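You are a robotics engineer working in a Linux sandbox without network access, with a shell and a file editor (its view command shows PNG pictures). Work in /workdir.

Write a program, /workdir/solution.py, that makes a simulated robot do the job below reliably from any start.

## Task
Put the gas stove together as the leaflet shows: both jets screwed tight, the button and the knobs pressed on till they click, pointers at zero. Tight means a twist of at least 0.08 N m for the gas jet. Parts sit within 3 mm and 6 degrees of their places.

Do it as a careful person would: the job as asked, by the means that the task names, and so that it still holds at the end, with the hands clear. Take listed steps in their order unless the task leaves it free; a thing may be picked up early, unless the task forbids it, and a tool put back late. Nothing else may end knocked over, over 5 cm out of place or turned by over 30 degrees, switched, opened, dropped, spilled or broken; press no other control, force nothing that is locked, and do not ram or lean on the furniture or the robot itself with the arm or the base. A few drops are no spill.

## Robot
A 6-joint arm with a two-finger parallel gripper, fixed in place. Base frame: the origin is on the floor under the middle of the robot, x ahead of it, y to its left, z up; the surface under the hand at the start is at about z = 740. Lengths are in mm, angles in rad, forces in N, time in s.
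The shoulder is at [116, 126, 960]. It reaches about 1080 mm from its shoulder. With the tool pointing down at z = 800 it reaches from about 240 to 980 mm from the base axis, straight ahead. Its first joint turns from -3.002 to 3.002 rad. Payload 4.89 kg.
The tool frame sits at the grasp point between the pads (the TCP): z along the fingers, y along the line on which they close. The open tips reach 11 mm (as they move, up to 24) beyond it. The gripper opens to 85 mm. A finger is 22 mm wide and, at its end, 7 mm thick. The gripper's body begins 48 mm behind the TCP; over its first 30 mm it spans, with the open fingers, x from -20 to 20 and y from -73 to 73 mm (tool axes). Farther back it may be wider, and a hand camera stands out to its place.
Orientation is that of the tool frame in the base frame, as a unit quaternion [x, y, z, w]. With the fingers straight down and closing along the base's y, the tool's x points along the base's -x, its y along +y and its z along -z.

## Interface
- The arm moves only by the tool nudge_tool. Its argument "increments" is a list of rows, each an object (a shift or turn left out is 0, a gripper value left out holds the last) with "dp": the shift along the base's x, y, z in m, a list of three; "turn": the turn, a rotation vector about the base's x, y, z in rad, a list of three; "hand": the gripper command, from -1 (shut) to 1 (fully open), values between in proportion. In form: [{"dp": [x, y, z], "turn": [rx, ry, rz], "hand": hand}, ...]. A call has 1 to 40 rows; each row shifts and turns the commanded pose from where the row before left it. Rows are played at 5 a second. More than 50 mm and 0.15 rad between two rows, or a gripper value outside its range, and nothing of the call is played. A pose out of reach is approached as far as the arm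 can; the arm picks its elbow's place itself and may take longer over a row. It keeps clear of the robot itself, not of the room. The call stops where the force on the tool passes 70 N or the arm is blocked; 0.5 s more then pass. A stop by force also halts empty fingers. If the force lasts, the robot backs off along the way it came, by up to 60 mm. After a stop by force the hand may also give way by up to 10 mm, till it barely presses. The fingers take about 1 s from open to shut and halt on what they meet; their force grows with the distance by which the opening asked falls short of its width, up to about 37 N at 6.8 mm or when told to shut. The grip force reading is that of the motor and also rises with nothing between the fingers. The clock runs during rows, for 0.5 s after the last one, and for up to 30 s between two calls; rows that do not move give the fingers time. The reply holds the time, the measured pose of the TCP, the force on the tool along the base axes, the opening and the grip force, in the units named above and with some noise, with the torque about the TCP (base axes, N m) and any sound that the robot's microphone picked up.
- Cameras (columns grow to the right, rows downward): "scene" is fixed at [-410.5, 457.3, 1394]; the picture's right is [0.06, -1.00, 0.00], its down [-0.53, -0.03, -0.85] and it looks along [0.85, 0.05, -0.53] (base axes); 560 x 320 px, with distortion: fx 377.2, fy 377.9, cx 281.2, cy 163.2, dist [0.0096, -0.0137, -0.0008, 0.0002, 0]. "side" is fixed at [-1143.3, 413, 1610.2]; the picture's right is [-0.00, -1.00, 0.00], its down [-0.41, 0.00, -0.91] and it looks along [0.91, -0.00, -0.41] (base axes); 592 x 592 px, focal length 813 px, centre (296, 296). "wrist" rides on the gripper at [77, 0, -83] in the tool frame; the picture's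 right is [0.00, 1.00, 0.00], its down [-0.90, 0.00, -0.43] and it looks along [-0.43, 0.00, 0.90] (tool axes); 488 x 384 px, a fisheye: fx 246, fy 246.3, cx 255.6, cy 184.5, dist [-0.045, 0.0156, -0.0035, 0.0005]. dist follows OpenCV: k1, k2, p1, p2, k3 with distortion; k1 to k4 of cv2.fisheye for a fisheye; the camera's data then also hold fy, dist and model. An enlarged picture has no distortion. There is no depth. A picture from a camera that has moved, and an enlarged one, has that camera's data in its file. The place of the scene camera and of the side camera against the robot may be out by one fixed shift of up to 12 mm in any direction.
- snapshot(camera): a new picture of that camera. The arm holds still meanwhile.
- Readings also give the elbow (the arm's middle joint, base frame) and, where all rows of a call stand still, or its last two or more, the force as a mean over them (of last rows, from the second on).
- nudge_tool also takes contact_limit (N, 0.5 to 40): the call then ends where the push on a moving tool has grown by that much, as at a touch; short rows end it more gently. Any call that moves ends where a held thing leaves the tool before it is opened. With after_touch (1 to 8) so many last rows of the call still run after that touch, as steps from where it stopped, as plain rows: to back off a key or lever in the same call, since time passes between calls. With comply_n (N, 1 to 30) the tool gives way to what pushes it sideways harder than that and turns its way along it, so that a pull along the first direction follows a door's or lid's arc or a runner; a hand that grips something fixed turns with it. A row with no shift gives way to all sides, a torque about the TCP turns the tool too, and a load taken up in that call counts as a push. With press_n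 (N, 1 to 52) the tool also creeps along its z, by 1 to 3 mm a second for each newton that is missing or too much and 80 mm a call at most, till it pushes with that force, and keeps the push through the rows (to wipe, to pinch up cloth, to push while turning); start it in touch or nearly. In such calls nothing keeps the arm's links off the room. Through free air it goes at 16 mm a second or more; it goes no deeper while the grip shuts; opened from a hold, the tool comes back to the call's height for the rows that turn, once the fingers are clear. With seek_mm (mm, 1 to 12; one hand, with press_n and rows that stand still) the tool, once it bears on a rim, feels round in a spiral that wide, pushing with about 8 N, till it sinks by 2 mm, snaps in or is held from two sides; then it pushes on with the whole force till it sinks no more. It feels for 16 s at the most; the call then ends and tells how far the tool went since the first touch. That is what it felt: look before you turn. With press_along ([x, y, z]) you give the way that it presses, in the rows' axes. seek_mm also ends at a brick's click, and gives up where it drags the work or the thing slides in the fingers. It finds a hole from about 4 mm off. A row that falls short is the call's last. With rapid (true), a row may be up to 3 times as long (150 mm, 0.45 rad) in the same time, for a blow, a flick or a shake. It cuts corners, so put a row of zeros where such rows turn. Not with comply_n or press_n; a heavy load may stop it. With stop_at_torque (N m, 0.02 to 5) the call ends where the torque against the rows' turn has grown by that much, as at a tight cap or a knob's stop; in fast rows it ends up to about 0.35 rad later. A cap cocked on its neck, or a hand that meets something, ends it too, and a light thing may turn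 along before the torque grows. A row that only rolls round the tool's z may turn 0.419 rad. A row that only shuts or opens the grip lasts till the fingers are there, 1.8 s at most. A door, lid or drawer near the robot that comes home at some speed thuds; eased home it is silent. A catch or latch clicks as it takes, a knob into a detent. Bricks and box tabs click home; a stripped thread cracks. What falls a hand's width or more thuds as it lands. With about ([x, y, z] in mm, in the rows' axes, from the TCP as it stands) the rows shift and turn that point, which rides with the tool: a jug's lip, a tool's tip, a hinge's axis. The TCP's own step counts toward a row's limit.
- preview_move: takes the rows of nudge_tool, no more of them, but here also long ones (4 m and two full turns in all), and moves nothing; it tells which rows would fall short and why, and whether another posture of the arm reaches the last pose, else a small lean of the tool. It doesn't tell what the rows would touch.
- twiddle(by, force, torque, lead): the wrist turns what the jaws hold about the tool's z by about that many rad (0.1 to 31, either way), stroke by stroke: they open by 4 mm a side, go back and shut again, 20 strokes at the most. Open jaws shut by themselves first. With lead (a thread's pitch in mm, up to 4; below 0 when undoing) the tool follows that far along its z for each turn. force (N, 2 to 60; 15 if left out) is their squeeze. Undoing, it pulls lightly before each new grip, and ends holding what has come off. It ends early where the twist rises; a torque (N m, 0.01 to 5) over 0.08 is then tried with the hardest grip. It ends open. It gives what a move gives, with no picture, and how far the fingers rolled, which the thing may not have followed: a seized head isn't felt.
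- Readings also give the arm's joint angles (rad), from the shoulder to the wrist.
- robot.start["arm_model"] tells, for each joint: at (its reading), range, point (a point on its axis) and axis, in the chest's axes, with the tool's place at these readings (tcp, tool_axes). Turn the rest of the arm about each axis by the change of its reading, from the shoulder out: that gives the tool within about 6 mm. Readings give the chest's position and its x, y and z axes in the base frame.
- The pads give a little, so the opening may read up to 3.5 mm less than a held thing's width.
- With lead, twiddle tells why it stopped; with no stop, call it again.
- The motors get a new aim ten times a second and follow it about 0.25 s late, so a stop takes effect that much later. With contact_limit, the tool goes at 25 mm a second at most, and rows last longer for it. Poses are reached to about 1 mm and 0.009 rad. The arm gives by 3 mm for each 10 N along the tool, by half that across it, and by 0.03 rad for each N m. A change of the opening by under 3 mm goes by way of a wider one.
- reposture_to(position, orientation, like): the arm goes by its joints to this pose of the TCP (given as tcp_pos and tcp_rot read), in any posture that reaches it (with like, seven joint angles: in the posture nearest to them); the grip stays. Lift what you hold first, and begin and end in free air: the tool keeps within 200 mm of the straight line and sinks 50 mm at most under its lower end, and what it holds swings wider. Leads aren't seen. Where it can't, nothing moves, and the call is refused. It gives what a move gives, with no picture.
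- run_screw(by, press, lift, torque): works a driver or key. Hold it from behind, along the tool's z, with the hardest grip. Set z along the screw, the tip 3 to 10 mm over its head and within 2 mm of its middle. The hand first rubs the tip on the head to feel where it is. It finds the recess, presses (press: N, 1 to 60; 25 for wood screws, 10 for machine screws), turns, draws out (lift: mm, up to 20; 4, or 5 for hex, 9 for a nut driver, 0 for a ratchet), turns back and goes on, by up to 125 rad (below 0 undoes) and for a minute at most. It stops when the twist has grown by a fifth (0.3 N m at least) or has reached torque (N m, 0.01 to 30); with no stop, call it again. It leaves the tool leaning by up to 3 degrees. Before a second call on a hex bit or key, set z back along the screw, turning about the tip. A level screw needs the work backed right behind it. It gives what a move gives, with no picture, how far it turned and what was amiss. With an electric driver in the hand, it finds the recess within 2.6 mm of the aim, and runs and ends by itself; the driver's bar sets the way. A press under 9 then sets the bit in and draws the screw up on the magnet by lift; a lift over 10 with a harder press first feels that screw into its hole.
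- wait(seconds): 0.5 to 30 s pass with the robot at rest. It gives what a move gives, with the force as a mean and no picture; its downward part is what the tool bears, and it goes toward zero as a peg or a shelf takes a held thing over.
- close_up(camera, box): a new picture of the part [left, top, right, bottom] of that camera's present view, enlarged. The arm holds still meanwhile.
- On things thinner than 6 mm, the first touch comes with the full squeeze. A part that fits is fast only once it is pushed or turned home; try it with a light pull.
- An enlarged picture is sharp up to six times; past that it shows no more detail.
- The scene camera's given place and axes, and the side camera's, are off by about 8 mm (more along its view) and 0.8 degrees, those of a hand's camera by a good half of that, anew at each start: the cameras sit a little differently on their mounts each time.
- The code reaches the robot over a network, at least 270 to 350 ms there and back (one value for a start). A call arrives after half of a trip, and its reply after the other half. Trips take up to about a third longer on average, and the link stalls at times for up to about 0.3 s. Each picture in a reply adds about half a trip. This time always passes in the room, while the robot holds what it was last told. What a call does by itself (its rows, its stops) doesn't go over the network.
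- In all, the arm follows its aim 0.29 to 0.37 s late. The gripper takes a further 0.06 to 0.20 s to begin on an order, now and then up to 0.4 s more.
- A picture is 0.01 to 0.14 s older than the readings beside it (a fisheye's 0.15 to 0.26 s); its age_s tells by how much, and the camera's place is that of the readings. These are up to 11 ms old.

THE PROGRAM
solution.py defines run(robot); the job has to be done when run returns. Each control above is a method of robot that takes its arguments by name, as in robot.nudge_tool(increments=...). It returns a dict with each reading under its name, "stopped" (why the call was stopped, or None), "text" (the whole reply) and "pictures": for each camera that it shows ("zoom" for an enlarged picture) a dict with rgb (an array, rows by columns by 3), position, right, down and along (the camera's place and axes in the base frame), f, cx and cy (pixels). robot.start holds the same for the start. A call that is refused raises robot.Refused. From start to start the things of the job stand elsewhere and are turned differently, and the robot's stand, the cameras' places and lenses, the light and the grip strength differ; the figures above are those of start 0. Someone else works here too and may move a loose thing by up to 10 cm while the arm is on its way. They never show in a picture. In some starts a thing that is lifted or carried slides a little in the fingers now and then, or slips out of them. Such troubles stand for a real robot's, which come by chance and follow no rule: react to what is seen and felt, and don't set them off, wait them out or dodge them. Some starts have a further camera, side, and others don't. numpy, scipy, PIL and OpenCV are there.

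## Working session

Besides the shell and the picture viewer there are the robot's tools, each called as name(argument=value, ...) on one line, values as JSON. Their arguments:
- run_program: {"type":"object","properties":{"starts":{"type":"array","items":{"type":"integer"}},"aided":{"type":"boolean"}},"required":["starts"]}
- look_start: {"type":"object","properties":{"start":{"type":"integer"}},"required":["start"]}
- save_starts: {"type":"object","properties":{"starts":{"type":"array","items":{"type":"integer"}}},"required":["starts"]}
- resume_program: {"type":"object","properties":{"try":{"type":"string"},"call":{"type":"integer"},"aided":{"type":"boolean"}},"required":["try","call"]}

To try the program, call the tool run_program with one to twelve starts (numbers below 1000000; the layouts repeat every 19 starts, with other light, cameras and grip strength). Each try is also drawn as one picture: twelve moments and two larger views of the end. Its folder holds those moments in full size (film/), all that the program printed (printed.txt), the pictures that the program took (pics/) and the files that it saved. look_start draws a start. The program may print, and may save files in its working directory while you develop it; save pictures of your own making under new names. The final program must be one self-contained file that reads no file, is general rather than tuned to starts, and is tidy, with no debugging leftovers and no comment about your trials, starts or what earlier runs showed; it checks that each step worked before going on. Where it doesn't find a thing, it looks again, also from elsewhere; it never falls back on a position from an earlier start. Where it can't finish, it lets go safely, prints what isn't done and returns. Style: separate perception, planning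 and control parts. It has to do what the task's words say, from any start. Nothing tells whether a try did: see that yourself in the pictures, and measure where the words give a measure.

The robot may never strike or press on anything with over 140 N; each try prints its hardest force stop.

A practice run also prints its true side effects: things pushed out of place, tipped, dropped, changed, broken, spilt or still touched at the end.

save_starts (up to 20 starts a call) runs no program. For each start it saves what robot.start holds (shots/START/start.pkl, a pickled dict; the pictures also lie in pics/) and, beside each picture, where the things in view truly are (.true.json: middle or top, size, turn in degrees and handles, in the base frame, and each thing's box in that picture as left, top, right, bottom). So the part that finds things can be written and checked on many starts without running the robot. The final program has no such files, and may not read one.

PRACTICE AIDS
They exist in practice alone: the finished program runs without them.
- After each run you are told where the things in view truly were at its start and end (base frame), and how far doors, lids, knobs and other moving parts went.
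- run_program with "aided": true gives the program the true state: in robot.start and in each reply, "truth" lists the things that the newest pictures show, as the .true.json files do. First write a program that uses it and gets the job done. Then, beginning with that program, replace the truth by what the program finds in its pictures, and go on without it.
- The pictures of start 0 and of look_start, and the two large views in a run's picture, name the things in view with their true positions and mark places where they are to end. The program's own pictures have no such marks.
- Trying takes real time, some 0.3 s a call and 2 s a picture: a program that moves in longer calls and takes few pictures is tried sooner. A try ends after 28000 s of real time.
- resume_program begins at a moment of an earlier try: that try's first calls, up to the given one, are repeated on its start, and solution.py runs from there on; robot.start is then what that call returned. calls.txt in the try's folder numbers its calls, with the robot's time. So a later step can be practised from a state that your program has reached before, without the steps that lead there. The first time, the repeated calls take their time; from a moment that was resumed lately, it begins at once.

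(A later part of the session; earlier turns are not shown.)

```bash
cd /workdir; cat src/p4b_fallen.py src/p5_plan.py src/p6_ctrl.py
```

```text
# ---------------------------------------------------------------- parts that have fallen

class SolidFit(EdgeFit):
    """Lays a part on the views' edges whichever way it is turned."""

    def __init__(self, kind, views):
        self.kind, self.solid = kind, SOLIDS[kind]
        super().__init__(self.solid.shape, views)
        self.core = (self.shape[:, :3] - 2 * unit(self.shape[:, 6:9] + self.shape[:, 9:12]))[::5]
        self.section = np.zeros((200, 240), np.uint8)
        if self.solid.profile:
            cv2.fillPoly(self.section, [np.int32(4 * np.array(self.solid.profile) + (0, 8))], 1)
            self.section = cv2.erode(self.section, np.ones((5, 5)))

    def visible(self, pose, view):
        points, pixels, normals = super().visible(pose, view)
        towards = unit(apply(inverse(pose), view.place) - points)
        x, y, z = np.moveaxis(points[:, None] + np.geomspace(1.5, 40, 12)[:, None] * towards[:, None], -1, 0)
        seen = ~self.section[np.int32(4 * z + 8).clip(0, 199), np.int32(4 * np.hypot(x, y)).clip(0, 239)].any(1)
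        return points[seen], pixels[seen], normals[seen]

    def attitudes(self, step=np.pi / 12):
        """All ways in which the part can be turned about its middle."""
        spins = np.arange(0, self.solid.period or step, step * (2 if self.kind is KNOB else 1))
        return [turn(z=yaw) @ turn(y=tilt) @ turn(z=spin) @ shift(z=-self.kind.height / 2)
                for tilt in np.arange(0, np.pi + step / 2, step) for spin in spins
                for yaw in np.linspace(0, 2 * np.pi, 1 + int(2 * np.pi * abs(np.sin(tilt)) / step), endpoint=False)]

    def rough_poses(self, spot, places, grain):
        """For each attitude the best of the places (near spot) for the part's middle, the likeliest first."""
        half = int(0.75 * np.hypot(self.kind.span, self.kind.height) / grain)
        layers = []
        for view in self.views:
            factor = 1 / (grain * view.scale(spot))
            small = cv2.resize(view.rgb, None, fx=factor, fy=factor, interpolation=cv2.INTER_AREA)
            match = colour(small, self.solid.colour)
            image = np.dstack([edge_field(small), match - 0.7 * blur(match, self.kind.radius / grain + 3)])
            columns, rows = np.int32((view.project(places) + 0.5) * factor).clip(0, len(small) - 1).T
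            layers.append((view, factor, np.pad(image, [(half, half), (half, half), (0, 0)]), (rows, columns)))
        found = []
        for attitude in self.attitudes():
            pose, marks, count = shift(*spot) @ attitude, 0.0, 0
            for view, factor, image, cells in layers:
                _, pixels, normals = self.visible(pose, view)
                spots = np.r_[pixels, view.project(apply(pose, self.core))] - view.project(spot)
                values = block_diag(doubled(normals), np.full((len(self.core), 1), len(pixels) / len(self.core)))
                kernel = np.zeros((2 * half + 1, 2 * half + 1, 3), np.float32)
                np.add.at(kernel, tuple(np.int32(spots * factor + half + 0.5).clip(0, 2 * half).T[::-1]), values)
                marks = marks + cv2.matchTemplate(image, kernel, cv2.TM_CCORR)[cells]
                count += len(pixels)
            found.append((marks.max() / (count + 1), shift(*places[marks.argmax()]) @ attitude))
        return [pose for _, pose in sorted(found, key=lambda entry: -entry[0])]

    def settle(self, pose, grain):
        for reach in (2.5 * grain, 1.2 * grain, 1.0):
            pose = self.refine(pose, np.eye(4), range(6), reach)
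        return pose


def hide(mask, plan, camera, blocks):
    """Clears those cells of a plan's mask that the blocks cover as seen from the camera."""
    camera = apply(inverse(plan.frame), camera)
    for x, y, yaw, half_x, half_y, radius, top in blocks:
        corners = (oblong(2 * half_x, 2 * half_y)[:, None] + polygon(radius + 4, 12)).reshape(-1, 2)
        corners = apply(inverse(plan.frame) @ shift(x, y, top) @ turn(z=yaw), np.c_[corners, 0 * corners[:, 0]])
        if corners[0, 2] > -10:
            cast = camera + (corners - camera) * camera[2] / (camera[2] - corners[0, 2])
            cells = np.r_[corners, cast][:, :2] / plan.step + (plan.count - 1) / 2
            cv2.fillConvexPoly(mask, cv2.convexHull(np.int32(cells.round())), 0)


def find_odd_spots(views, plan, ground, kind, blocks):
    """Marks and places where something of that kind's colour stands out from the ground (a mask of the plan)."""
    total, weights = np.zeros(ground.shape, np.float32), np.zeros(ground.shape, np.float32)
    for view in views:
        rgb, weight = plan.lay(view)
        usual = cv2.medianBlur(rgb.astype(np.uint8), 61).astype(np.float32)
        odd = ramp(abs(np.log((rgb + 8) / (usual + 8))).max(-1), 0.1, 0.4)
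        hide(weight, plan, view.place, blocks)
        name = SOLIDS[kind].colour
        total += weight * odd * (colour(rgb, "grey") * (rgb[..., 2] < usual[..., 2]) if name == "dark" else colour(rgb, name))
        weights += weight
    radius = np.linalg.norm(plan.offsets(kind.span), axis=-1) / (np.hypot(kind.span, kind.height) / 2)
    kernel = np.clip(1.3 - radius ** 2, 0, 1)
    area = (24 if kind in BARS else 0.6 * kind.span) * kind.span / plan.step ** 2
    marks = correlate(total / (weights + 0.05) * ground, kernel / area)
    return [(mark, place) for mark, place, _ in plan.peaks(marks, kind.span / 2 + 20, 4)]


def fit_fallen(kind, views, spot, others):
    """The pose of a part that lies anyhow near the spot, though not where others are, and the fit's quality."""
    fit, grain = SolidFit(kind, views), np.clip(np.hypot(kind.span, kind.height) / 28, 1, 5)
    places = spot + lattice(22 + kind.span / 8, grain, *np.eye(3))
    for other in others:
        places = places[np.linalg.norm(places - other, axis=1) > 15]
    poses = [fit.settle(pose, grain) for pose in fit.rough_poses(spot, places, grain)[:20]]
    pose = max(poses, key=lambda pose: (fit.marks(pose) - 0.25).sum())
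    if kind is TUBE and pose[2, 2] < 0:
        pose = pose @ shift(z=kind.height) @ DOWN
    return pose, fit.quality(pose)


# ======================================================================================
# Planning
# ======================================================================================

OPEN = 85
SPARE = 6           # gap between each open finger and the part
HOVER = 80          # height over a grip from which the part is looked at
ROLL_LIMIT = 2.95
CAMERA = np.array([77, 0, -83])     # the hand's camera in the tool's frame


def raised(pose, height):
    return shift(z=height) @ pose


def tip_reach(opening):
    """How far the fingertips stand beyond the TCP."""
    return np.interp(opening, [0, 16, 30, 44, 58, 70, 85], [24, 24.2, 23.6, 22, 19.4, 16.4, 11.1])


@lru_cache(maxsize=None)
def hand_balls(opening):
    """Balls (x, y, z, radius) that cover the hand in the tool's frame."""
    tip, half = tip_reach(opening), opening / 2
    finger = [(x, half + 6, tip - up, 7) for x in (-6, 6) for up in (7, 20)]
    finger += [(0, half + 17, tip - 45, 17), (0, half / 2 + 40, -55, 17), (0, half / 2 + 40, -82, 17),
               (0, 20, -70, 22)]
    body = [(0, 0, z, 41) for z in (-125, -175, -225, -265)] + [(-42, 0, -95, 20), (83, 0, -96, 21)]
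    return np.array(finger + [(x, -y, z, radius) for x, y, z, radius in finger] + body)


def part_balls(kind, pose):
    """Balls that cover the underside of a part at that pose."""
    if kind in BARS:
        spots = [(x, 0, z) for x in (-70, 70) for z in (7, 45, 85)] + [(x, 0, 85) for x in (-35, 0, 35)]
    else:
        spots = np.r_[max(1, kind.radius - 7) * outward(np.arange(12) * np.pi / 6), [[0, 0, 0]]] + 7 * UP
    return np.c_[apply(pose, spots), np.full(len(spots), 7)]


def grip_on(kind, yaw, along, across, lean):
    """The tool's pose in a part's frame."""
    tips = max(kind.tips, kind.floor + 11 * abs(np.sin(lean)))
    return turn(z=yaw) @ shift(along, across, tips) @ turn(x=-kind.cant * np.sign(across)) \
        @ DOWN @ turn(y=lean) @ shift(z=-tip_reach(kind.width))


def aimed(place, target, yaw, ahead=0.15):
    """The tool's pose with the camera at place that has target a little ahead of the fingers' direction."""
    sight = turn(z=yaw)[:3, :3] @ [np.sin(ahead), 0, -np.cos(ahead)]
    wanted = unit(target - place)
    tilt = unit(np.cross(sight, wanted)) * np.arccos(np.clip(sight @ wanted, -1, 1))
    return shift(*place) @ turn(*tilt) @ turn(z=yaw) @ DOWN @ shift(*-CAMERA)


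# spare: reach left over; room: how much farther the upper arm may lean back before it nears the robot's body;
# swing and roll: the first and the last joint; balls cover the wrist.
Posture = namedtuple("Posture", "spare room swing roll balls")


class Reach:
    """The arm's kinematics, with the elbow up."""

    def __init__(self, start):
        model = start["arm_model"]
        points, axes = np.array(model["point"]) + start["chest position"], np.array(model["axis"])
        tcp = np.array(model["tcp"]) + start["chest position"]

        def off_axis(point, joint):
            return np.linalg.norm(np.cross(point - points[joint], axes[joint]))

        self.base = points[0]
        self.upper, self.lower = off_axis(points[3], 1), off_axis(points[4], 3)
        self.hand = off_axis(tcp, 5)
        wrist = tcp - self.hand * axes[6]
        self.aside, self.link = (wrist - self.base) @ axes[1], off_axis(wrist, 4)

    def solve(self, tool):
        along, ahead = tool[:3, 2], -tool[:3, 0]
        wrist = tool[:3, 3] - self.hand * along
        x, y, _ = wrist - self.base
        swing = np.arctan2(y, x) - np.arcsin(min(1, self.aside / np.hypot(x, y)))
        left = np.array([-np.sin(swing), np.cos(swing), 0])
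        link = unit(np.cross(along, left))
        joint = wrist - self.link * link
        span = np.linalg.norm(joint - self.aside * left - self.base)
        bend = np.arccos(min(1, (self.upper ** 2 + span ** 2 - self.lower ** 2) / (2 * self.upper * span)))
        lean_back = np.arcsin((joint - self.base)[2] / span) + bend - np.pi / 2
        room = min(np.interp(swing, [0.15, 0.45, 1.2, 1.75, 2.1], [0.5, 0.24, 0.22, 0.09, -0.06]) - lean_back,
                   (np.hypot(x, y) - np.interp(wrist[2], [1060, 1160], [285, 225])) / 400)
        return Posture(spare=self.upper + self.lower - span, room=room,
                       swing=swing, roll=np.arctan2(np.cross(link, ahead) @ along, link @ ahead),
                       balls=np.c_[joint - np.outer([-15, 65, 145], left), [52, 48, 57]])

    def yaw_for(self, point, roll):
        """The yaw of the tool that puts its last joint at roll over that point."""
        return self.solve(shift(*point) @ DOWN).swing - roll

    def within(self, tool, spare=20):
        """The pose, moved towards or away from the base until the arm can hold it."""
        out = unit((tool[:3, 3] - self.base) * [1, 1, 0])
        for _ in range(60):
            posture = self.solve(tool)
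            if posture.spare >= spare and posture.room >= 0:
                break
            tool = shift(*out * (5 if posture.room < 0 else -5)) @ tool
        return tool

    def between(self, start, goal):
        """A function from 0..1 to the poses on the way, and the way's length and angle."""
        yaws = [yaw_of(pose @ DOWN) for pose in (start, goal)]
        leans = [rotvec(pose @ DOWN @ turn(z=-yaw)) for pose, yaw in zip((start, goal), yaws)]
        first, last = self.solve(start), self.solve(goal)
        spin = wrap(last.swing - first.swing) - (last.roll - first.roll)
        spin += wrap(yaws[1] - yaws[0] - spin)
        way, tilt = goal[:3, 3] - start[:3, 3], leans[1] - leans[0]

        def pose(share):
            return shift(*start[:3, 3] + share * way) @ turn(*leans[0] + share * tilt) \
                @ turn(z=yaws[0] + share * spin) @ DOWN
        return pose, np.linalg.norm(way), abs(spin) + np.linalg.norm(tilt)


def block(pose, half, radius, height):
    """An obstacle: an upright box with round corners whose top is that high over the pose."""
    return np.r_[pose[:2, 3], yaw_of(pose), half, radius, pose[2, 3] + height]


def distances(blocks, points):
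    """From each point to the nearest block."""
    x, y, yaw, half_x, half_y, radius, top = np.array(blocks).T
    dx, dy = points[..., :1] - x, points[..., 1:2] - y
    along = abs(dx * np.cos(yaw) + dy * np.sin(yaw)) - half_x
    across = abs(dy * np.cos(yaw) - dx * np.sin(yaw)) - half_y
    beside = np.hypot(np.maximum(along, 0), np.maximum(across, 0)) - radius
    beside += np.minimum(np.maximum(along, across), 0)
    above = points[..., 2:] - top
    outside = np.hypot(np.maximum(beside, 0), np.maximum(above, 0))
    return (outside + np.minimum(np.maximum(beside, above), 0)).min(-1)


@dataclass
class World:
    """What is known of the scene, and the choices that depend on it."""
    reach: Reach
    table: np.ndarray = None        # on the table under the stove, x away from the robot
    stove: np.ndarray = None
    leaflet: tuple = None
    rims: list = field(default_factory=list)
    racks: list = field(default_factory=list)
    loose: list = field(default_factory=list)
    seated: list = field(default_factory=list)      # kinds and places on the stove
    failed: list = field(default_factory=list)      # grasps that did not work in the present step

    def home(self, kind, place):
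        return self.stove @ place @ shift(z=kind.seat)

    def note_racks(self):
        racks = [block(part.pose, (95, 30), 0, 22) for part in self.loose if part.kind in BARS]
        self.racks = racks + [old for old in self.racks if all(np.hypot(*(old - new)[:2]) > 15 for new in racks)]

    def stove_block(self):
        return block(self.stove @ STOVE_MIDDLE, STOVE_HALF, 0, 0)

    def leaflet_blocks(self):
        if self.leaflet is None:
            return []
        frame, half, run = self.leaflet
        return [block(frame @ shift(y=run * height + 40), (half, 40), 0, height + 10) for height in range(0, 310, 20)]

    def blocks(self, but=None):
        """All obstacles, leaving out round ones and bars whose middle is under the pose but."""
        things = [(part.kind, part.pose) for part in self.loose]
        things += [(kind, self.home(kind, place)) for kind, place in self.seated]
        blocks = [block(pose, (kind.half_length, 0), kind.radius, kind.height) for kind, pose in things]
        blocks += [block(self.stove @ at, (9.3, 6.3), 0, 12) for at in SOCKETS]
        blocks += [block(self.stove @ at, (0, 0), 11, 24) for at in (LEFT, RIGHT)]
        blocks += [block(self.stove @ at, (0, 0), 7, 16) for at in SPINDLES]
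        blocks = [one for one in blocks if but is None or np.linalg.norm(one[:2] - but[:2, 3]) > 6]
        blocks += [block(self.table, (2000, 2000), 0, 0), self.stove_block()]
        return blocks + self.racks + self.leaflet_blocks()

    def inside_rims(self, points, rims=slice(None)):
        return np.min([limit - points @ normal for normal, limit in self.rims[rims]] + [0 * points[..., 0] + 999], 0)

    def is_free(self, points):
        """Whether a loose part could stand at those points of the table."""
        free = (distances([self.stove_block()], points) > 4) & (self.inside_rims(points) > -20)
        if self.leaflet is not None:
            across, behind, _ = np.moveaxis(apply(inverse(self.leaflet[0]), points), -1, 0)
            free &= (behind < -4) | (abs(across) > self.leaflet[1] + 0.25 * behind)
        return free

    def odd_spots(self, views, kind):
        """Marks and places, the likeliest first, where a part of that kind may have fallen."""
        blocks = [one for one in self.blocks() if one[-1] > self.table[2, 3] + 1 and not (
            SOLIDS[kind].colour == "dark" and any(one is rack for rack in self.racks))]
        table = Plan(self.table @ shift(-50, 0, 8), (430, 700), 2)
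        stove = Plan(self.stove @ STOVE_MIDDLE @ shift(z=8), STOVE_HALF - 4, 2)
        spots = find_odd_spots(views, table, self.inside_rims(table.points()) > 6, kind, blocks)
        spots += find_odd_spots(views, stove, np.ones(stove.count[::-1]), kind,
                                [one for one in blocks if one[-1] > self.stove[2, 3] + 1])
        return sorted(spots, key=lambda spot: -spot[0])

    def balls(self, tool, opening, load=None):
        balls = hand_balls(opening) if load is None else np.r_[hand_balls(opening), load]
        return np.r_[np.c_[apply(tool, balls[:, :3]), balls[:, 3]], self.reach.solve(tool).balls]

    def overhang(self, balls):
        """How near each ball comes to what may stand beyond the table's two ends."""
        return self.inside_rims(balls[:, :3], slice(0, 3, 2)) - balls[:, 3]

    def cost(self, tool, opening, blocks, lift):
        """How awkward it is to work at that pose and to rise by lift from it."""
        low, high = self.reach.solve(tool), self.reach.solve(raised(tool, lift))
        spare, roll = min(low.spare, high.spare), low.roll
        if spare < 8 or high.room < 0 or abs(roll) > ROLL_LIMIT:
            return np.inf
        balls = self.balls(tool, opening)
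        gaps = np.r_[distances(blocks, balls[:, :3]) - balls[:, 3], self.overhang(balls).min()]
        margins = np.r_[np.where(balls[:, 3] < 10, 8, 18), 18]
        return (np.maximum(0, margins - gaps) ** 2).sum() + 3 * max(0, 20 - spare) + roll ** 2

    def seating(self, kind, held, home, stances=None, roll=None):
        """The cost and the turn about its axis with which the held part best goes to its home."""
        blocks, stances = self.blocks(but=home), stances or kind.stances
        choices = []
        for yaw in 2 * np.pi * np.arange(stances) / stances:
            tool = home @ turn(z=yaw) @ inverse(held)
            cost = self.cost(tool, kind.width + 2 * SPARE, blocks, kind.lead + 40)
            if roll is not None:
                cost += 30 * (self.reach.solve(tool).roll - roll) ** 2
            choices.append((cost, yaw))
        return min(choices)

    def hidden(self, point, radius, camera, blocks):
        """Whether something stands between a camera and what lies within radius of the point."""
        shares = np.linspace(0.1, 0.6, 6)
        return any(distances(blocks, point + np.outer(shares, camera - point)) < radius * (1 - shares))

    def lookout(self, target, distance, towards, tool):
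        """A pose of the tool from which the camera sees the target from about that direction."""
        blocks, roll = self.blocks(but=shift(*target)), self.reach.solve(tool).roll
        sides = [slope * outward(np.array(k * np.pi / 6)) + UP for slope in (0.3, 0.6, 0.9) for k in range(12)]
        choices = []
        for side, twist in product([towards, UP, *sides], np.arange(-2.4, 2.5, 0.8)):
            place = target + distance * unit(side)
            pose = aimed(place, target, self.reach.yaw_for(place, twist), 0.25)
            cost = self.cost(pose, OPEN, blocks, 0) + 200 * np.linalg.norm(unit(side) - unit(towards))
            cost += 60 * self.hidden(target, 8, place, blocks) + 30 * tilt_of(pose @ DOWN) + 4 * abs(twist - roll)
            choices.append((cost, pose))
        return self.reach.within(min(choices, key=lambda choice: choice[0])[1], 8)

    def grasp(self, part, home, tool):
        """The best pose of the tool to take the part with, or None if it is out of reach."""
        kind, blocks = part.kind, self.blocks(but=part.pose)
        roll, top = self.reach.solve(tool).roll, apply(part.pose, kind.height * UP)
        choices = []
        for (yaw, along, across), lean in product(kind.grips, np.arange(-6, 7) * 0.08):
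            pose = part.pose @ grip_on(kind, yaw, along, across, lean)
            cost = self.cost(pose, kind.width + 2 * SPARE, blocks, 115 if kind in BARS else HOVER)
            if cost < np.inf:
                cost += (1500 if kind is JET else 400) * abs(lean) + abs(along) / 2
                cost += 60 * self.hidden(top, kind.radius, apply(raised(pose, HOVER), CAMERA), blocks)
                cost += 150 * sum(np.linalg.norm(rotvec(inverse(pose) @ old)) < 0.7 for old in self.failed)
                choices.append((cost + 2 * abs(self.reach.solve(pose).roll - roll), pose))
        best = np.inf, None
        for cost, pose in sorted(choices, key=lambda choice: choice[0])[:40]:
            if cost < best[0]:
                cost += self.seating(kind, inverse(pose) @ part.pose, home)[0]
                best = (cost, pose) if cost < best[0] else best
        return best[1]

    def free_spot(self, kind):
        """A roomy place on the table, in easy reach."""
        points = apply(self.table, lattice(400, 20, *np.eye(3)[:2]))
        blocks = [one for one in self.blocks() if one[-1] > self.table[2, 3] + 1]
        room = np.minimum(distances(blocks, points), self.inside_rims(points) - 40)
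        away = np.linalg.norm((points - self.reach.base)[:, :2], axis=1)
        return shift(*points[np.argmax(np.minimum(room, kind.radius + 70) - abs(away - 520) / 10)])

    def is_clear(self, tool, opening, load=None, margin=15):
        balls = self.balls(tool, opening, load)
        return (distances(self.blocks(), balls[:, :3]) - balls[:, 3]).min() > margin

    def route(self, start, goal, opening, load=None):
        """Waypoints that lead over all obstacles: up, across and down."""
        def poses(a, b):
            pose, length, angle = self.reach.between(a, b)
            return [pose(share) for share in np.linspace(0, 1, int(2 + length / 20 + angle / 0.15))]

        def overhang(tool):
            return min(0, self.overhang(self.balls(tool, opening, load)).min() - 10)

        def inwards(pose):
            return shift(*120 * unit((self.table - pose)[:3, 3] * [1, 1, 0])) @ pose

        for level in max(start[2, 3], goal[2, 3]) + np.arange(0, 300, 15):
            way = [self.reach.within(raised(pose, level - pose[2, 3]), 8) for pose in (start, goal)]
            tightest = min(poses(*way), key=lambda pose: self.reach.solve(pose).room)
            if min(map(overhang, poses(*way))) < min(map(overhang, way)) - 3:
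                way[1:1] = map(inwards, way)
            elif self.reach.solve(tightest).room < -0.02:
                way.insert(1, self.reach.within(tightest, 8))
            if all(self.is_clear(pose, opening, load) for a, b in zip(way, way[1:]) for pose in poses(a, b)):
                break
        return way + [goal]


# ======================================================================================
# Control
# ======================================================================================

TABLE_GUESS = 740
TRIES = 5
GIVE = 0.3          # mm that the arm gives along the tool for each N


class Setback(Exception):
    """A step did not work and may be tried again."""


class Arm:
    """Moves the arm. Rows build on the commanded pose, so that is kept as aim."""

    def __init__(self, robot):
        self.robot, self.reach = robot, Reach(robot.start)
        self.sounds = []
        self.read(robot.start)
        self.aim, self.opening = self.pose, OPEN

    def read(self, reply):
        self.reply, self.width = reply, reply["width"]
        self.stop = reply.get("stopped") or ("out of reach" if "out of reach" in reply.get("text", "") else "")
        self.force = np.array(reply["wrist_force"], float)
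        self.pose = shift(*reply["tcp_pos"])
        self.pose[:3, :3] = Rotation.from_quat(reply["tcp_rot"]).as_matrix()
        if reply.get("heard"):
            self.sounds.append(str(reply["heard"]))

    def play(self, poses, opening=None, **options):
        """Goes through the poses, one for each row. Tells whether all were played."""
        for first in range(0, len(poses), 40):
            batch = poses[first:first + 40]
            rows = [dict(dp=list((after - before)[:3, 3] / 1000), turn=list(rotvec(after @ inverse(before))))
                    for before, after in zip([self.aim, *batch], batch)]
            if opening is not None:
                self.opening = min(opening, OPEN)
                rows[0]["hand"] = self.opening / (OPEN / 2) - 1
            self.read(self.robot.nudge_tool(increments=rows, **options))
            self.aim = self.pose if self.stop else batch[-1]
            if "left the tool" in self.stop:
                raise Setback("the part has slipped out of the fingers")
            if self.stop:
                return False
        return True

    def stretch(self, start, goal, step):
        """Poses from start to goal that set off and arrive gently."""
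        pose, length, angle = self.reach.between(start, goal)
        count = int(np.ceil(max(length / step, angle / 0.14) - 1e-3))
        if count == 0:
            return []
        speeds = np.minimum(np.minimum(np.arange(count + 2), np.arange(count + 2)[::-1]) + 0.5, 2)
        return [pose(share) for share in np.cumsum(speeds) / speeds.sum()]

    def move(self, *goals, step=47, opening=None, settle=False):
        """Moves through free air."""
        poses = [pose for a, b in zip([self.aim, *goals], goals) for pose in self.stretch(a, b, step)]
        if not self.play(poses + [goals[-1]] * (3 if settle else 1), opening):
            raise Setback("a move ended early: " + self.stop)
        if settle and np.linalg.norm((self.pose - self.aim)[:3, 3]) > 2:
            self.play([self.aim] * 2)

    def align(self):
        """Makes up for what the arm has missed of its aim. A part of each miss is chance, and is left."""
        goal = self.aim
        for allowed in (0.7, 1.3, 1.3):
            miss = inverse(goal) @ self.pose
            if np.linalg.norm(np.r_[miss[:3, 3], 80 * rotvec(miss)]) < allowed:
                return
            self.aim = self.reach.between(goal, self.pose)[0](0.7)
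            self.play([goal] * 3)

    def lower(self, distance, limit, step):
        """Goes straight down until something pushes back. Tells whether it did."""
        count = int(np.ceil(distance / step))
        return not self.play([raised(self.aim, -distance * (k + 1) / count) for k in range(count)],
                             contact_limit=limit)

    def press(self, force, poses=None, **options):
        """Pushes straight down, standing still or while going through the poses."""
        self.play(poses or [self.aim] * 7, press_n=force, press_along=[0, 0, -1], **options)
        self.aim = raised(self.pose, -GIVE * max(0, self.force[2]))

    def ease(self):
        """Takes the push off what the tool rests on."""
        if self.force[2] > 2:
            self.play([raised(self.aim, GIVE * (self.force[2] - 1))])

    def grip(self, opening):
        self.play([self.aim], opening)

    def twiddle(self, **options):
        self.read(self.robot.twiddle(**options))
        self.aim = self.pose


class Eye:
    """The hand's camera."""

    def __init__(self, robot, arm):
        self.robot, self.arm = robot, arm
        self.lens = robot.start["pictures"]["wrist"]
        self.mount = inverse(arm.pose) @ View(self.lens).pose
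        self.error, self.bias = np.eye(4), np.zeros(3)

    def view(self, picture):
        return View(picture, self.error, self.bias)

    def whole(self):
        return self.view(self.robot.snapshot(camera="wrist")["pictures"]["wrist"])

    def close(self, point, size):
        """An enlarged picture of about size mm round that point."""
        lens = View(self.lens, inverse(View(self.lens).pose) @ self.arm.pose @ self.mount @ self.error)
        side = np.clip(lens.focal[0] * size / np.linalg.norm(point - lens.place), 82, 260)
        corner = np.clip(lens.project(point) - side / 2, 0, lens.size - side)
        box = [int(value) for value in (*corner, *corner + side)]
        return self.view(self.robot.close_up(camera="wrist", box=box)["pictures"]["zoom"])
```

```bash
cd /workdir; cat src/p7_job.py; cat dev/build.sh dev/tail.py dev/ed.py
```

```text
class Job:
    """Finds the stove and its parts and does the leaflet's steps one after the other."""

    def __init__(self, robot):
        self.robot = robot
        self.arm = Arm(robot)
        self.eye = Eye(robot, self.arm)
        self.world = World(self.arm.reach)
        self.specks = None
        self.part = None        # the part in the hand, with the pose that it was taken from
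        self.held = None        # its pose in the tool's frame

    # ------------------------------------------------------------ getting about

    def travel(self, goal, opening=None):
        load = None if self.part is None else part_balls(self.part.kind, self.held)
        span = max(opening or 0, self.arm.opening) if self.part is None else self.part.kind.width
        self.arm.move(*self.world.route(self.arm.aim, goal, span, load), opening=opening, settle=True)

    # ------------------------------------------------------------ looking round

    def spot_the_stove(self):
        """The rough pose of the stove's middle, from the scene camera or else from a sweep of the hand."""
        plan = Plan(shift(z=TABLE_GUESS + STOVE_HEIGHT), (1100, 1100), 8)
        mark, middle = spot_stove(View(self.robot.start["pictures"]["scene"]), plan)
        high = raised(self.arm.aim, TABLE_GUESS + 360 - self.arm.aim[2, 3])
        self.arm.move(high, opening=OPEN, settle=True)
        for swing in (0, 0.5, -0.5, 1, -1, 1.5, -1.5):
            if mark > 0.4:
                return middle
            self.arm.move(*[turn(z=swing * share) @ high for share in (0.5, 1)], settle=True)
            views = self.eye.whole(), View(self.robot.snapshot(camera="scene")["pictures"]["scene"])
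            mark, middle = max((spot_stove(view, plan) for view in views), key=lambda found: found[0])
        raise Setback("the stove is nowhere to be seen")

    def overview(self):
        """Pictures of the whole table from high above."""
        table, views = self.world.table, []
        for near, side in ((1, -1), (1, 0), (1, 1), (0, 1), (0, 0), (0, -1)):
            target = apply(table, (150 - 350 * near, 390 * side, 0))
            place = apply(table, (30 - 270 * near, 190 * side, 440))
            for _ in range(3):
                tool = aimed(place, target, yaw_of(table))
                place = place + (self.arm.reach.within(tool, 30) - tool)[:3, 3]
            self.travel(self.arm.reach.within(aimed(place, target, yaw_of(table))), OPEN)
            views += [self.eye.whole(), self.eye.close(target, 0.9 * np.linalg.norm(target - place))]
        return views

    def study_stove(self, middle):
        """Looks at the stove from many sides, to find the camera's true mount and the stove's pose."""
        pictures, tools = [], []
        for along, roll, lean_x, lean_y, distance in (
                (0, 0, -0.1, 0, 380), (-60, 0, -0.45, 0.2, 230), (60, 0, 0.1, -0.2, 230),
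                (0, -1.1, 0.1, 0.3, 270), (-70, -2.2, -0.15, 0, 210), (60, -2.2, -0.45, -0.1, 300),
                (60, -0.7, -0.3, -0.35, 220), (0, 1.1, 0.1, -0.3, 320), (70, 2.2, -0.15, 0, 210),
                (-60, 1.6, -0.4, 0.3, 230)):
            target = apply(middle, (along, 0, 0))
            yaw = self.arm.reach.yaw_for(target, roll)
            for upright in (1, 0.5, 0):
                place = target + distance * unit(apply(turn(z=yaw), (lean_x * upright, lean_y * upright, 1)))
                tool = aimed(place, target, yaw)
                posture = self.arm.reach.solve(tool)
                if posture.spare > 15 and posture.room > 0 and self.world.is_clear(tool, OPEN, margin=35):
                    self.travel(tool, OPEN)
                    pictures.append(self.eye.close(target, max(190, distance * 0.85)).picture)
                    tools.append(self.arm.pose)
                    break
        self.eye.mount, self.eye.bias = fit_mount(pictures, tools)
        found = calibrate([View(picture, bias=self.eye.bias) for picture in pictures], middle)
        if found is None or found[2] > 0.5:
            raise Setback("the pictures of the stove don't agree")
        self.eye.error, specks, _ = found
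        middle = raised(middle, specks[0, 2] - middle[2, 3])
        stove, quality = fit_stove([self.eye.view(picture) for picture in pictures], middle)
        if quality < 0.45:
            raise Setback("the stove's sockets are not where they should be")
        self.set_stove(stove)
        self.specks = apply(inverse(stove), specks)

    def set_stove(self, stove):
        x, y, z = (stove @ STOVE_MIDDLE)[:3, 3]
        self.world.stove = stove
        self.world.table = shift(x, y, z - STOVE_HEIGHT) @ turn(z=np.arctan2(y, x))

    def prepare(self):
        world = self.world
        middle = self.spot_the_stove()
        self.set_stove(middle @ inverse(STOVE_MIDDLE))
        views = self.overview()
        plan = Plan(middle, (320, 320), 4)
        middle = max((spot_stove(view, plan) for view in views[2::6]), key=lambda found: found[0])[1]
        self.set_stove(middle @ inverse(STOVE_MIDDLE))
        world.leaflet = find_leaflet(views, world.table)
        self.study_stove(middle)
        views = [self.eye.view(view.picture) for view in views]
        world.leaflet = find_leaflet(views, world.table) or world.leaflet
        world.rims = find_rims(views, world.table)
        self.take_stock(views)

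    def take_stock(self, views):
        """Finds the parts that are still to go on."""
        world = self.world
        wanted = [kind for kind, _ in STEPS[len(world.seated):]]
        known = [part for part in world.loose if part.sure]
        world.loose = find_parts(views, world.table, world.is_free, wanted)
        for part, old in product(world.loose, known):
            if LOOKALIKE.get(part.kind) is old.kind and np.linalg.norm((part.pose - old.pose)[:2, 3]) < 6:
                part.kind = old.kind
        world.note_racks()

    # ------------------------------------------------------------ taking a part

    def look_at(self, target, size, towards=UP, distance=240):
        """An enlarged picture of the target from about that direction."""
        self.travel(self.world.lookout(target, distance, towards, self.arm.aim), OPEN)
        return self.eye.close(target, size)

    def inspect(self, part, home):
        """Measures the part from close by. Tells whether it is there, and puts its kind right."""
        kind, world = part.kind, self.world
        middle, size = apply(part.pose, (0, 0, kind.height * 0.6)), kind.span + 45
        if kind in BARS:
            across = part.pose[:3, 1] * np.sign(part.pose[:3, 1] @ (world.table - part.pose)[:3, 3])
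            views = [self.look_at(middle, size, 0.6 * across + UP, 300)]
        else:
            self.travel(raised(self.plan_grasp(part, home), HOVER), OPEN)
            views = [self.eye.close(middle, size)]
        kinds = (JET, BUTTON) if kind in (JET, BUTTON) else (kind,)
        fits = {one: fit_standing(one, views, part.pose, 10) for one in kinds}
        if max(quality for _, quality in fits.values()) < 0.55:
            views = [self.look_at(middle, size)] + (views if kind in BARS else [])
            fits = {one: fit_standing(one, views, part.pose, 10) for one in kinds}
        kind = max(fits, key=lambda one: fits[one][1])
        pose, quality = fits[kind]
        if quality < 0.45:
            return False
        part.kind = BARS[int(notch_on_top(views, pose) < 0)] if kind in BARS else kind
        part.pose, part.sure = pose, True
        return True

    def find(self, kind, home):
        """A loose part of that kind, freshly measured."""
        world = self.world
        for again in range(3):
            if again:
                self.take_stock(self.overview())
            while True:
                choices = [part for part in world.loose if part.kind is kind] or \
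                          [part for part in world.loose if part.kind is LOOKALIKE.get(kind) and not part.sure]
                if not choices:
                    break
                part = min(choices, key=lambda part: np.linalg.norm((part.pose - home)[:2, 3]))
                if not self.inspect(part, home):
                    print(f"the {kind.name} is not where it was seen")
                    break
                if part.kind is kind:
                    return part
        raise Setback(f"no {kind.name} stands on the table")

    def plan_grasp(self, part, home):
        tool = self.world.grasp(part, home, self.arm.aim)
        if tool is None:
            raise Setback(f"the {part.kind.name} is out of reach")
        return tool

    def take(self, kind, home):
        arm, world = self.arm, self.world
        part = self.find(kind, home)
        tool = self.plan_grasp(part, home)
        opening, above = kind.width + 2 * SPARE, kind.height - kind.tips + 8
        arm.move(*world.route(arm.aim, raised(tool, HOVER), OPEN), raised(tool, above), opening=opening, settle=True)
        arm.align()
        if arm.lower(above, 5, 4):
            world.failed.append(tool)
            raise Setback(f"the fingers met something on their way to the {kind.name}")
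        arm.grip(0)
        if not self.grips(kind):
            arm.grip(opening)
            raise Setback(f"the fingers did not shut on the {kind.name}")
        world.loose.remove(part)
        miss = inverse(arm.pose) @ tool
        self.part = part
        self.held = shift(miss[0, 3], 0, miss[2, 3]) @ turn(y=rotvec(miss)[1]) @ inverse(tool) @ part.pose
        arm.move(raised(arm.aim, 30), step=12)

    def grips(self, kind):
        return kind.width - 4 < self.arm.width < kind.width + 2.5

    def view_of_held(self):
        kind = self.part.kind
        return self.eye.close(apply(self.arm.pose @ self.held, (0, 0, kind.height / 2)), kind.span + 25)

    def check_hold(self):
        """Measures how the part lies in the fingers."""
        kind = self.part.kind
        if not self.grips(kind):
            raise Setback(f"the {kind.name} has slipped out of the fingers")
        held, quality = fit_held(kind, self.view_of_held(), self.arm.pose, self.held)
        if kind not in BARS and quality > 0.3:
            self.held = held

    def let_go(self):
        """Opens the fingers without a push on the part, and rises."""
        arm, kind = self.arm, self.part.kind
        arm.ease()
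        arm.grip(kind.width + 2 * SPARE)
        self.part = None
        arm.move(raised(arm.aim, kind.height - kind.tips + 6), step=8)

    def set_down(self):
        """Stands the held part on the table, or a bar in its rack."""
        kind, world = self.part.kind, self.world
        spot = self.part.pose
        if kind not in BARS:
            spot = world.free_spot(kind)
            spot = spot @ turn(z=world.seating(kind, self.held, spot, stances=24)[1])
        self.travel(raised(spot @ inverse(self.held), 40))
        self.insert(spot)
        world.loose.append(Part(kind, spot, sure=True))
        self.let_go()

    # ------------------------------------------------------------ putting it on

    def check_stove(self):
        """Makes sure that the stove has stayed in its place, or follows it."""
        for size, reach in ((200, 8), (280, 24)):
            view = self.eye.close(apply(self.arm.pose, (60, 0, 40)), size)
            stove = follow_stove(view, self.world.stove, self.specks, reach)
            if stove is not None:
                return self.set_stove(stove)
        self.stale = True
        raise Setback("the stove is not where it was")

    def feet(self, home):
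        """Where the two ends of the held part's underside are, in the frame of its home."""
        ends = np.outer((-1, 1), (self.part.kind.half_length, 0, 0))
        return apply(inverse(home) @ self.arm.pose @ self.held, ends)

    def height_over(self, home):
        return self.feet(home)[:, 2].max()

    def insert(self, home, pitch=0.0):
        """Lowers the held part into its home, pitched at first if asked, and lets it find its way in."""
        arm, kind = self.arm, self.part.kind

        def at(height, share=1.0):
            return home @ shift(z=height) @ turn(y=pitch * share) @ inverse(self.held)

        dip = kind.half_length * abs(pitch)
        top, low = kind.lead + 4 + dip, max(5, dip + 0.5)
        arm.move(at(top), step=20, settle=True)
        arm.align()
        arm.play([at(height) for height in np.arange(top - 1.5, low, -1.5)]
                 + [at(low * share, share) for share in np.linspace(1, 0, 6)] + [at(-1.2, 0), at(-2.5, 0)],
                 contact_limit=3)
        if self.height_over(home) > 1.2:
            arm.press(4, comply_n=1 if kind in BARS else 2)
        feet = self.feet(home)
        if np.ptp(feet[:, 2]) > 1.5 and feet[:, 2].min() < 2:
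            pivot, slope = home @ shift(*min(feet, key=lambda foot: foot[2])), unit(feet[1] - feet[0])[2]
            arm.press(4, [pivot @ turn(y=slope * share) @ inverse(pivot) @ arm.aim for share in np.linspace(0, 1, 8)],
                      comply_n=1)

    def seat(self, home):
        """Puts a part that only rests in its place into it. Tells whether it went home."""
        kind, pitch = self.part.kind, 0.0
        if kind is UPPER_BAR:
            view = self.eye.close(apply(home, (0, 0, 60)), 190)
            pitch = fit_lean(view, home @ turn(z=np.pi / 2))[0] @ home[:3, 0] / 78
        self.insert(home, pitch)
        if self.height_over(home) > 1.5:
            self.arm.press(8, **(dict(comply_n=1) if kind in BARS else dict(seek_mm=3)))
        return self.height_over(home) < 2

    def click(self, home):
        """Presses a knob or the button onto its spindle. Tells whether it clicked."""
        arm = self.arm
        arm.sounds.clear()
        self.insert(home)
        for force in (12, 15, 22):
            if any("snap" in sound or "click" in sound for sound in arm.sounds):
                return True
            arm.press(force, **(dict(seek_mm=3) if self.height_over(home) > 4 and force > 12 else dict(comply_n=3)))
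        return any("snap" in sound or "click" in sound for sound in arm.sounds)

    def screw(self, home):
        """Starts the jet's thread without letting go, then turns it stroke by stroke. Tells whether it took."""
        arm = self.arm
        self.insert(home)
        if self.height_over(home) > 5.5:
            arm.press(6, seek_mm=2)
        if self.height_over(home) > 5.5:
            return False
        axis = shift(*(arm.pose @ self.held)[:3, 3])
        room = ROLL_LIMIT - arm.reach.solve(arm.pose).roll
        arm.press(4, [axis @ turn(z=-angle) @ inverse(axis) @ arm.aim for angle in np.arange(0.14, room, 0.14)])
        arm.ease()
        arm.grip(JET.width + 8)
        centred = home @ grip_on(JET, arm.reach.yaw_for(home[:3, 3], 0) - yaw_of(home), 0, 0, 0)
        arm.move(raised(centred, (arm.pose - centred)[2, 3]), settle=True)
        arm.align()
        for _ in range(4):
            arm.twiddle(by=31, force=20, torque=0.14, lead=1.0)
            if "torque asked" in arm.stop:
                return True
        raise Setback("the gas jet does not get tight")

    def mount(self, kind, place):
        """Does one step of the leaflet."""
        arm, world = self.arm, self.world
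        self.take(kind, world.home(kind, place))
        for _ in range(2):
            yaw = world.seating(kind, self.held, world.home(kind, place), roll=-2.6 if kind is JET else None)[1]
            stance = place @ turn(z=yaw)
            self.travel(raised(world.home(kind, stance) @ inverse(self.held), kind.lead + 30))
            self.check_stove()
            self.check_hold()
            if {JET: self.screw, KNOB: self.click, BUTTON: self.click}.get(kind, self.seat)(world.home(kind, stance)):
                break
        else:
            raise Setback(f"the {kind.name} does not go home")
        self.let_go()
        home = world.home(kind, place)
        arm.move(arm.reach.within(raised(arm.aim, 60), 8), opening=OPEN, settle=True)
        fit_seated(kind, self.eye.close(apply(home, (0, 0, kind.height / 2)), kind.span + 40), home)
        world.seated.append((kind, place))
        world.failed.clear()

    # ------------------------------------------------------------ the whole job

    def recover(self):
        """Gets the hand free after a setback."""
        arm = self.arm
        if self.part is not None and not self.grips(self.part.kind):
            self.part = None
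        arm.move(arm.reach.within(raised(arm.aim, 50), 8), step=15)
        if self.part is not None:
            self.set_down()

    def persist(self, step, *arguments):
        """Tries a step until it works. Tells whether it did."""
        for attempt in range(TRIES):
            try:
                if attempt:
                    self.recover()
                step(*arguments)
                return True
            except (Setback, self.robot.Refused) as setback:
                print(setback)
        return False

    def withdraw(self):
        self.recover()
        self.arm.move(self.arm.reach.within(raised(self.arm.aim, max(0, TABLE_GUESS + 330 - self.arm.aim[2, 3]))))

    def run(self):
        if self.persist(self.prepare):
            for kind, place in STEPS:
                if not self.persist(self.mount, kind, place):
                    break
        self.persist(self.withdraw)
        missing = [kind.name for kind, _ in STEPS[len(self.world.seated):]]
        print("not done: " + ", ".join(missing) if missing else "the stove is put together")


def run(robot):
    Job(robot).run()
#!/bin/sh
# build.sh [extra files]: joins the sources into solution.py
cd /workdir; cat src/p*.py "$@" > solution.py; python3 -c "import ast;ast.parse(open('solution.py').read())"; wc -l solution.py


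# ---- practice only: logs every call
import pickle as _pk, time as _tm, traceback as _tb, builtins as _bi
_N=[0,0.0]
class _Log:
    def __init__(s, robot):
        s._r=robot; s._f=open('log.pkl','wb'); s.start=robot.start; s.Refused=robot.Refused; s._put('start',{},robot.start)
    def _put(s,name,k,r):
        q=dict(r); q['pictures']={c:{a:b for a,b in p.items() if a!='rgb'} for c,p in r.get('pictures',{}).items()}
        _pk.dump((name,k,q),s._f); s._f.flush(); _N[1]=r.get('time',_N[1])
    def __getattr__(s,name):
        def f(**k):
            r=getattr(s._r,name)(**k); _N[0]+=1; s._put(name,k,r)
            if r.get('stopped') or 'heard' in r or name=='twiddle' or 'press_n' in k:
                print('     ',name,{a:b for a,b in k.items() if a not in('increments','press_along')},'z',r['tcp_pos'][2],'F',r['wrist_force'],'w',r['width'],'|',(r.get('stopped') or '')[:70],'|',r.get('heard',''))
            return r
        return f
_out=[None]
def print(*a):
    _bi.print(f'[{_N[0]} {_N[1]:.0f}s]',*a,file=_out[0],flush=True)
def _s(v):
    if isinstance(v,Kind): return v.name
    if isinstance(v,Part): return f'{v.kind.name}@{_s(v.pose)}'
    if isinstance(v,np.ndarray) and v.shape==(4,4):
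        u=v if v[2,2]>0 else v@DOWN
        return '(%.1f %.1f %.1f y%.1f t%.1f)'%(*v[:3,3],np.degrees(yaw_of(u)),np.degrees(tilt_of(u)))
    if isinstance(v,(float,np.floating)): return '%.2f'%v
    if isinstance(v,(tuple,list)) and len(v)<20: return '['+' '.join(filter(None,map(_s,v)))+']'
    if isinstance(v,(bool,int,str,np.bool_,type(None))): return str(v)
    return ''
def _trace(owner,name,args=True,extra=None,before=False):
    g=globals(); f=getattr(owner,name,None) if owner else g.get(name)
    if f is None: return
    def w(*a,**k):
        if before: print('==',name,' '.join(filter(None,map(_s,a))))
        r=f(*a,**k)
        if not before: print(' ',name,' '.join(filter(None,map(_s,a))) if args else '','->',_s(r),extra(*a) if extra else '')
        return r
    setattr(owner,name,w) if owner else g.__setitem__(name,w)
_trace(Job,'mount',before=True); _trace(Job,'overview',before=True)
_trace(Job,'take_stock',False,lambda j,*a:_s(j.world.loose)); _trace(Job,'study_stove',False,lambda j,*a:_s(j.world.stove)+' err '+_s(j.eye.error))
_trace(Job,'take',False,lambda j,*a:'w %.1f tool %s'%(j.arm.width,_s(j.arm.pose)))
_trace(Job,'insert',False,lambda j,h,*a:'feet '+str(j.feet(h).round(1).tolist()[:1+(j.part.kind in BARS)]))
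_trace(Job,'recover',before=True); _trace(Job,'set_down',before=True)
for _n in ('seat','click'): _trace(Job,_n,False,lambda j,h,*a:'over %.1f'%j.height_over(h))
for _n in ('fit_held','fit_seated','fit_lean','fit_standing'): _trace(None,_n)
_nf=[None]
def _note(tag,**k):
    if _nf[0] is None: _nf[0]=open('notes.pkl','wb')
    _pk.dump(dict(tag=tag,call=_N[0],**k),_nf[0]); _nf[0].flush()
def _noting(owner,name,data):
    f=getattr(owner,name,None)
    if f is None: return
    def w(j,*a,**k):
        r=f(j,*a,**k); _note(name,**data(j,*a)); return r
    setattr(owner,name,w)
_noting(Job,'view_of_held',lambda j:dict(kind=j.part.kind.name,tool=j.arm.pose,held=j.held,width=j.arm.width))
_noting(Job,'take_stock',lambda j,*a:dict(eye=(j.eye.mount,j.eye.bias,j.eye.error),stove=j.world.stove,specks=j.specks,leaflet=j.world.leaflet,rims=j.world.rims,loose=[(p.kind.name,p.pose) for p in j.world.loose],seated=len(j.world.seated)))
_noting(Job,'mount',lambda j,k,p:dict(kind=k.name,home=j.world.home(k,p)))
_al=Arm.align
def _align(a):
    g=a.aim; n=_N[0]; m0=inverse(g)@a.pose; _al(a); m=inverse(g)@a.pose
    _note('align',n=_N[0]-n,before=m0,after=m)
Arm.align=_align
_run=run
def run(robot):
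    _out[0]=open('out.txt','w')
    try: _run(_Log(robot))
    except Exception: print(_tb.format_exc()); _bi.print('CRASH')
def sub(f,a,b):
    f='/workdir/src/'+f if not f.startswith(('/','dev')) else f
    s=open(f).read(); assert s.count(a)>=1,(f,a); open(f,'w').write(s.replace(a,b))
def between(f,a,b,new):
    f='/workdir/src/'+f
    s=open(f).read(); i=s.index(a); j=s.index(b,i) if b else len(s); open(f,'w').write(s[:i]+new+s[j:])
```

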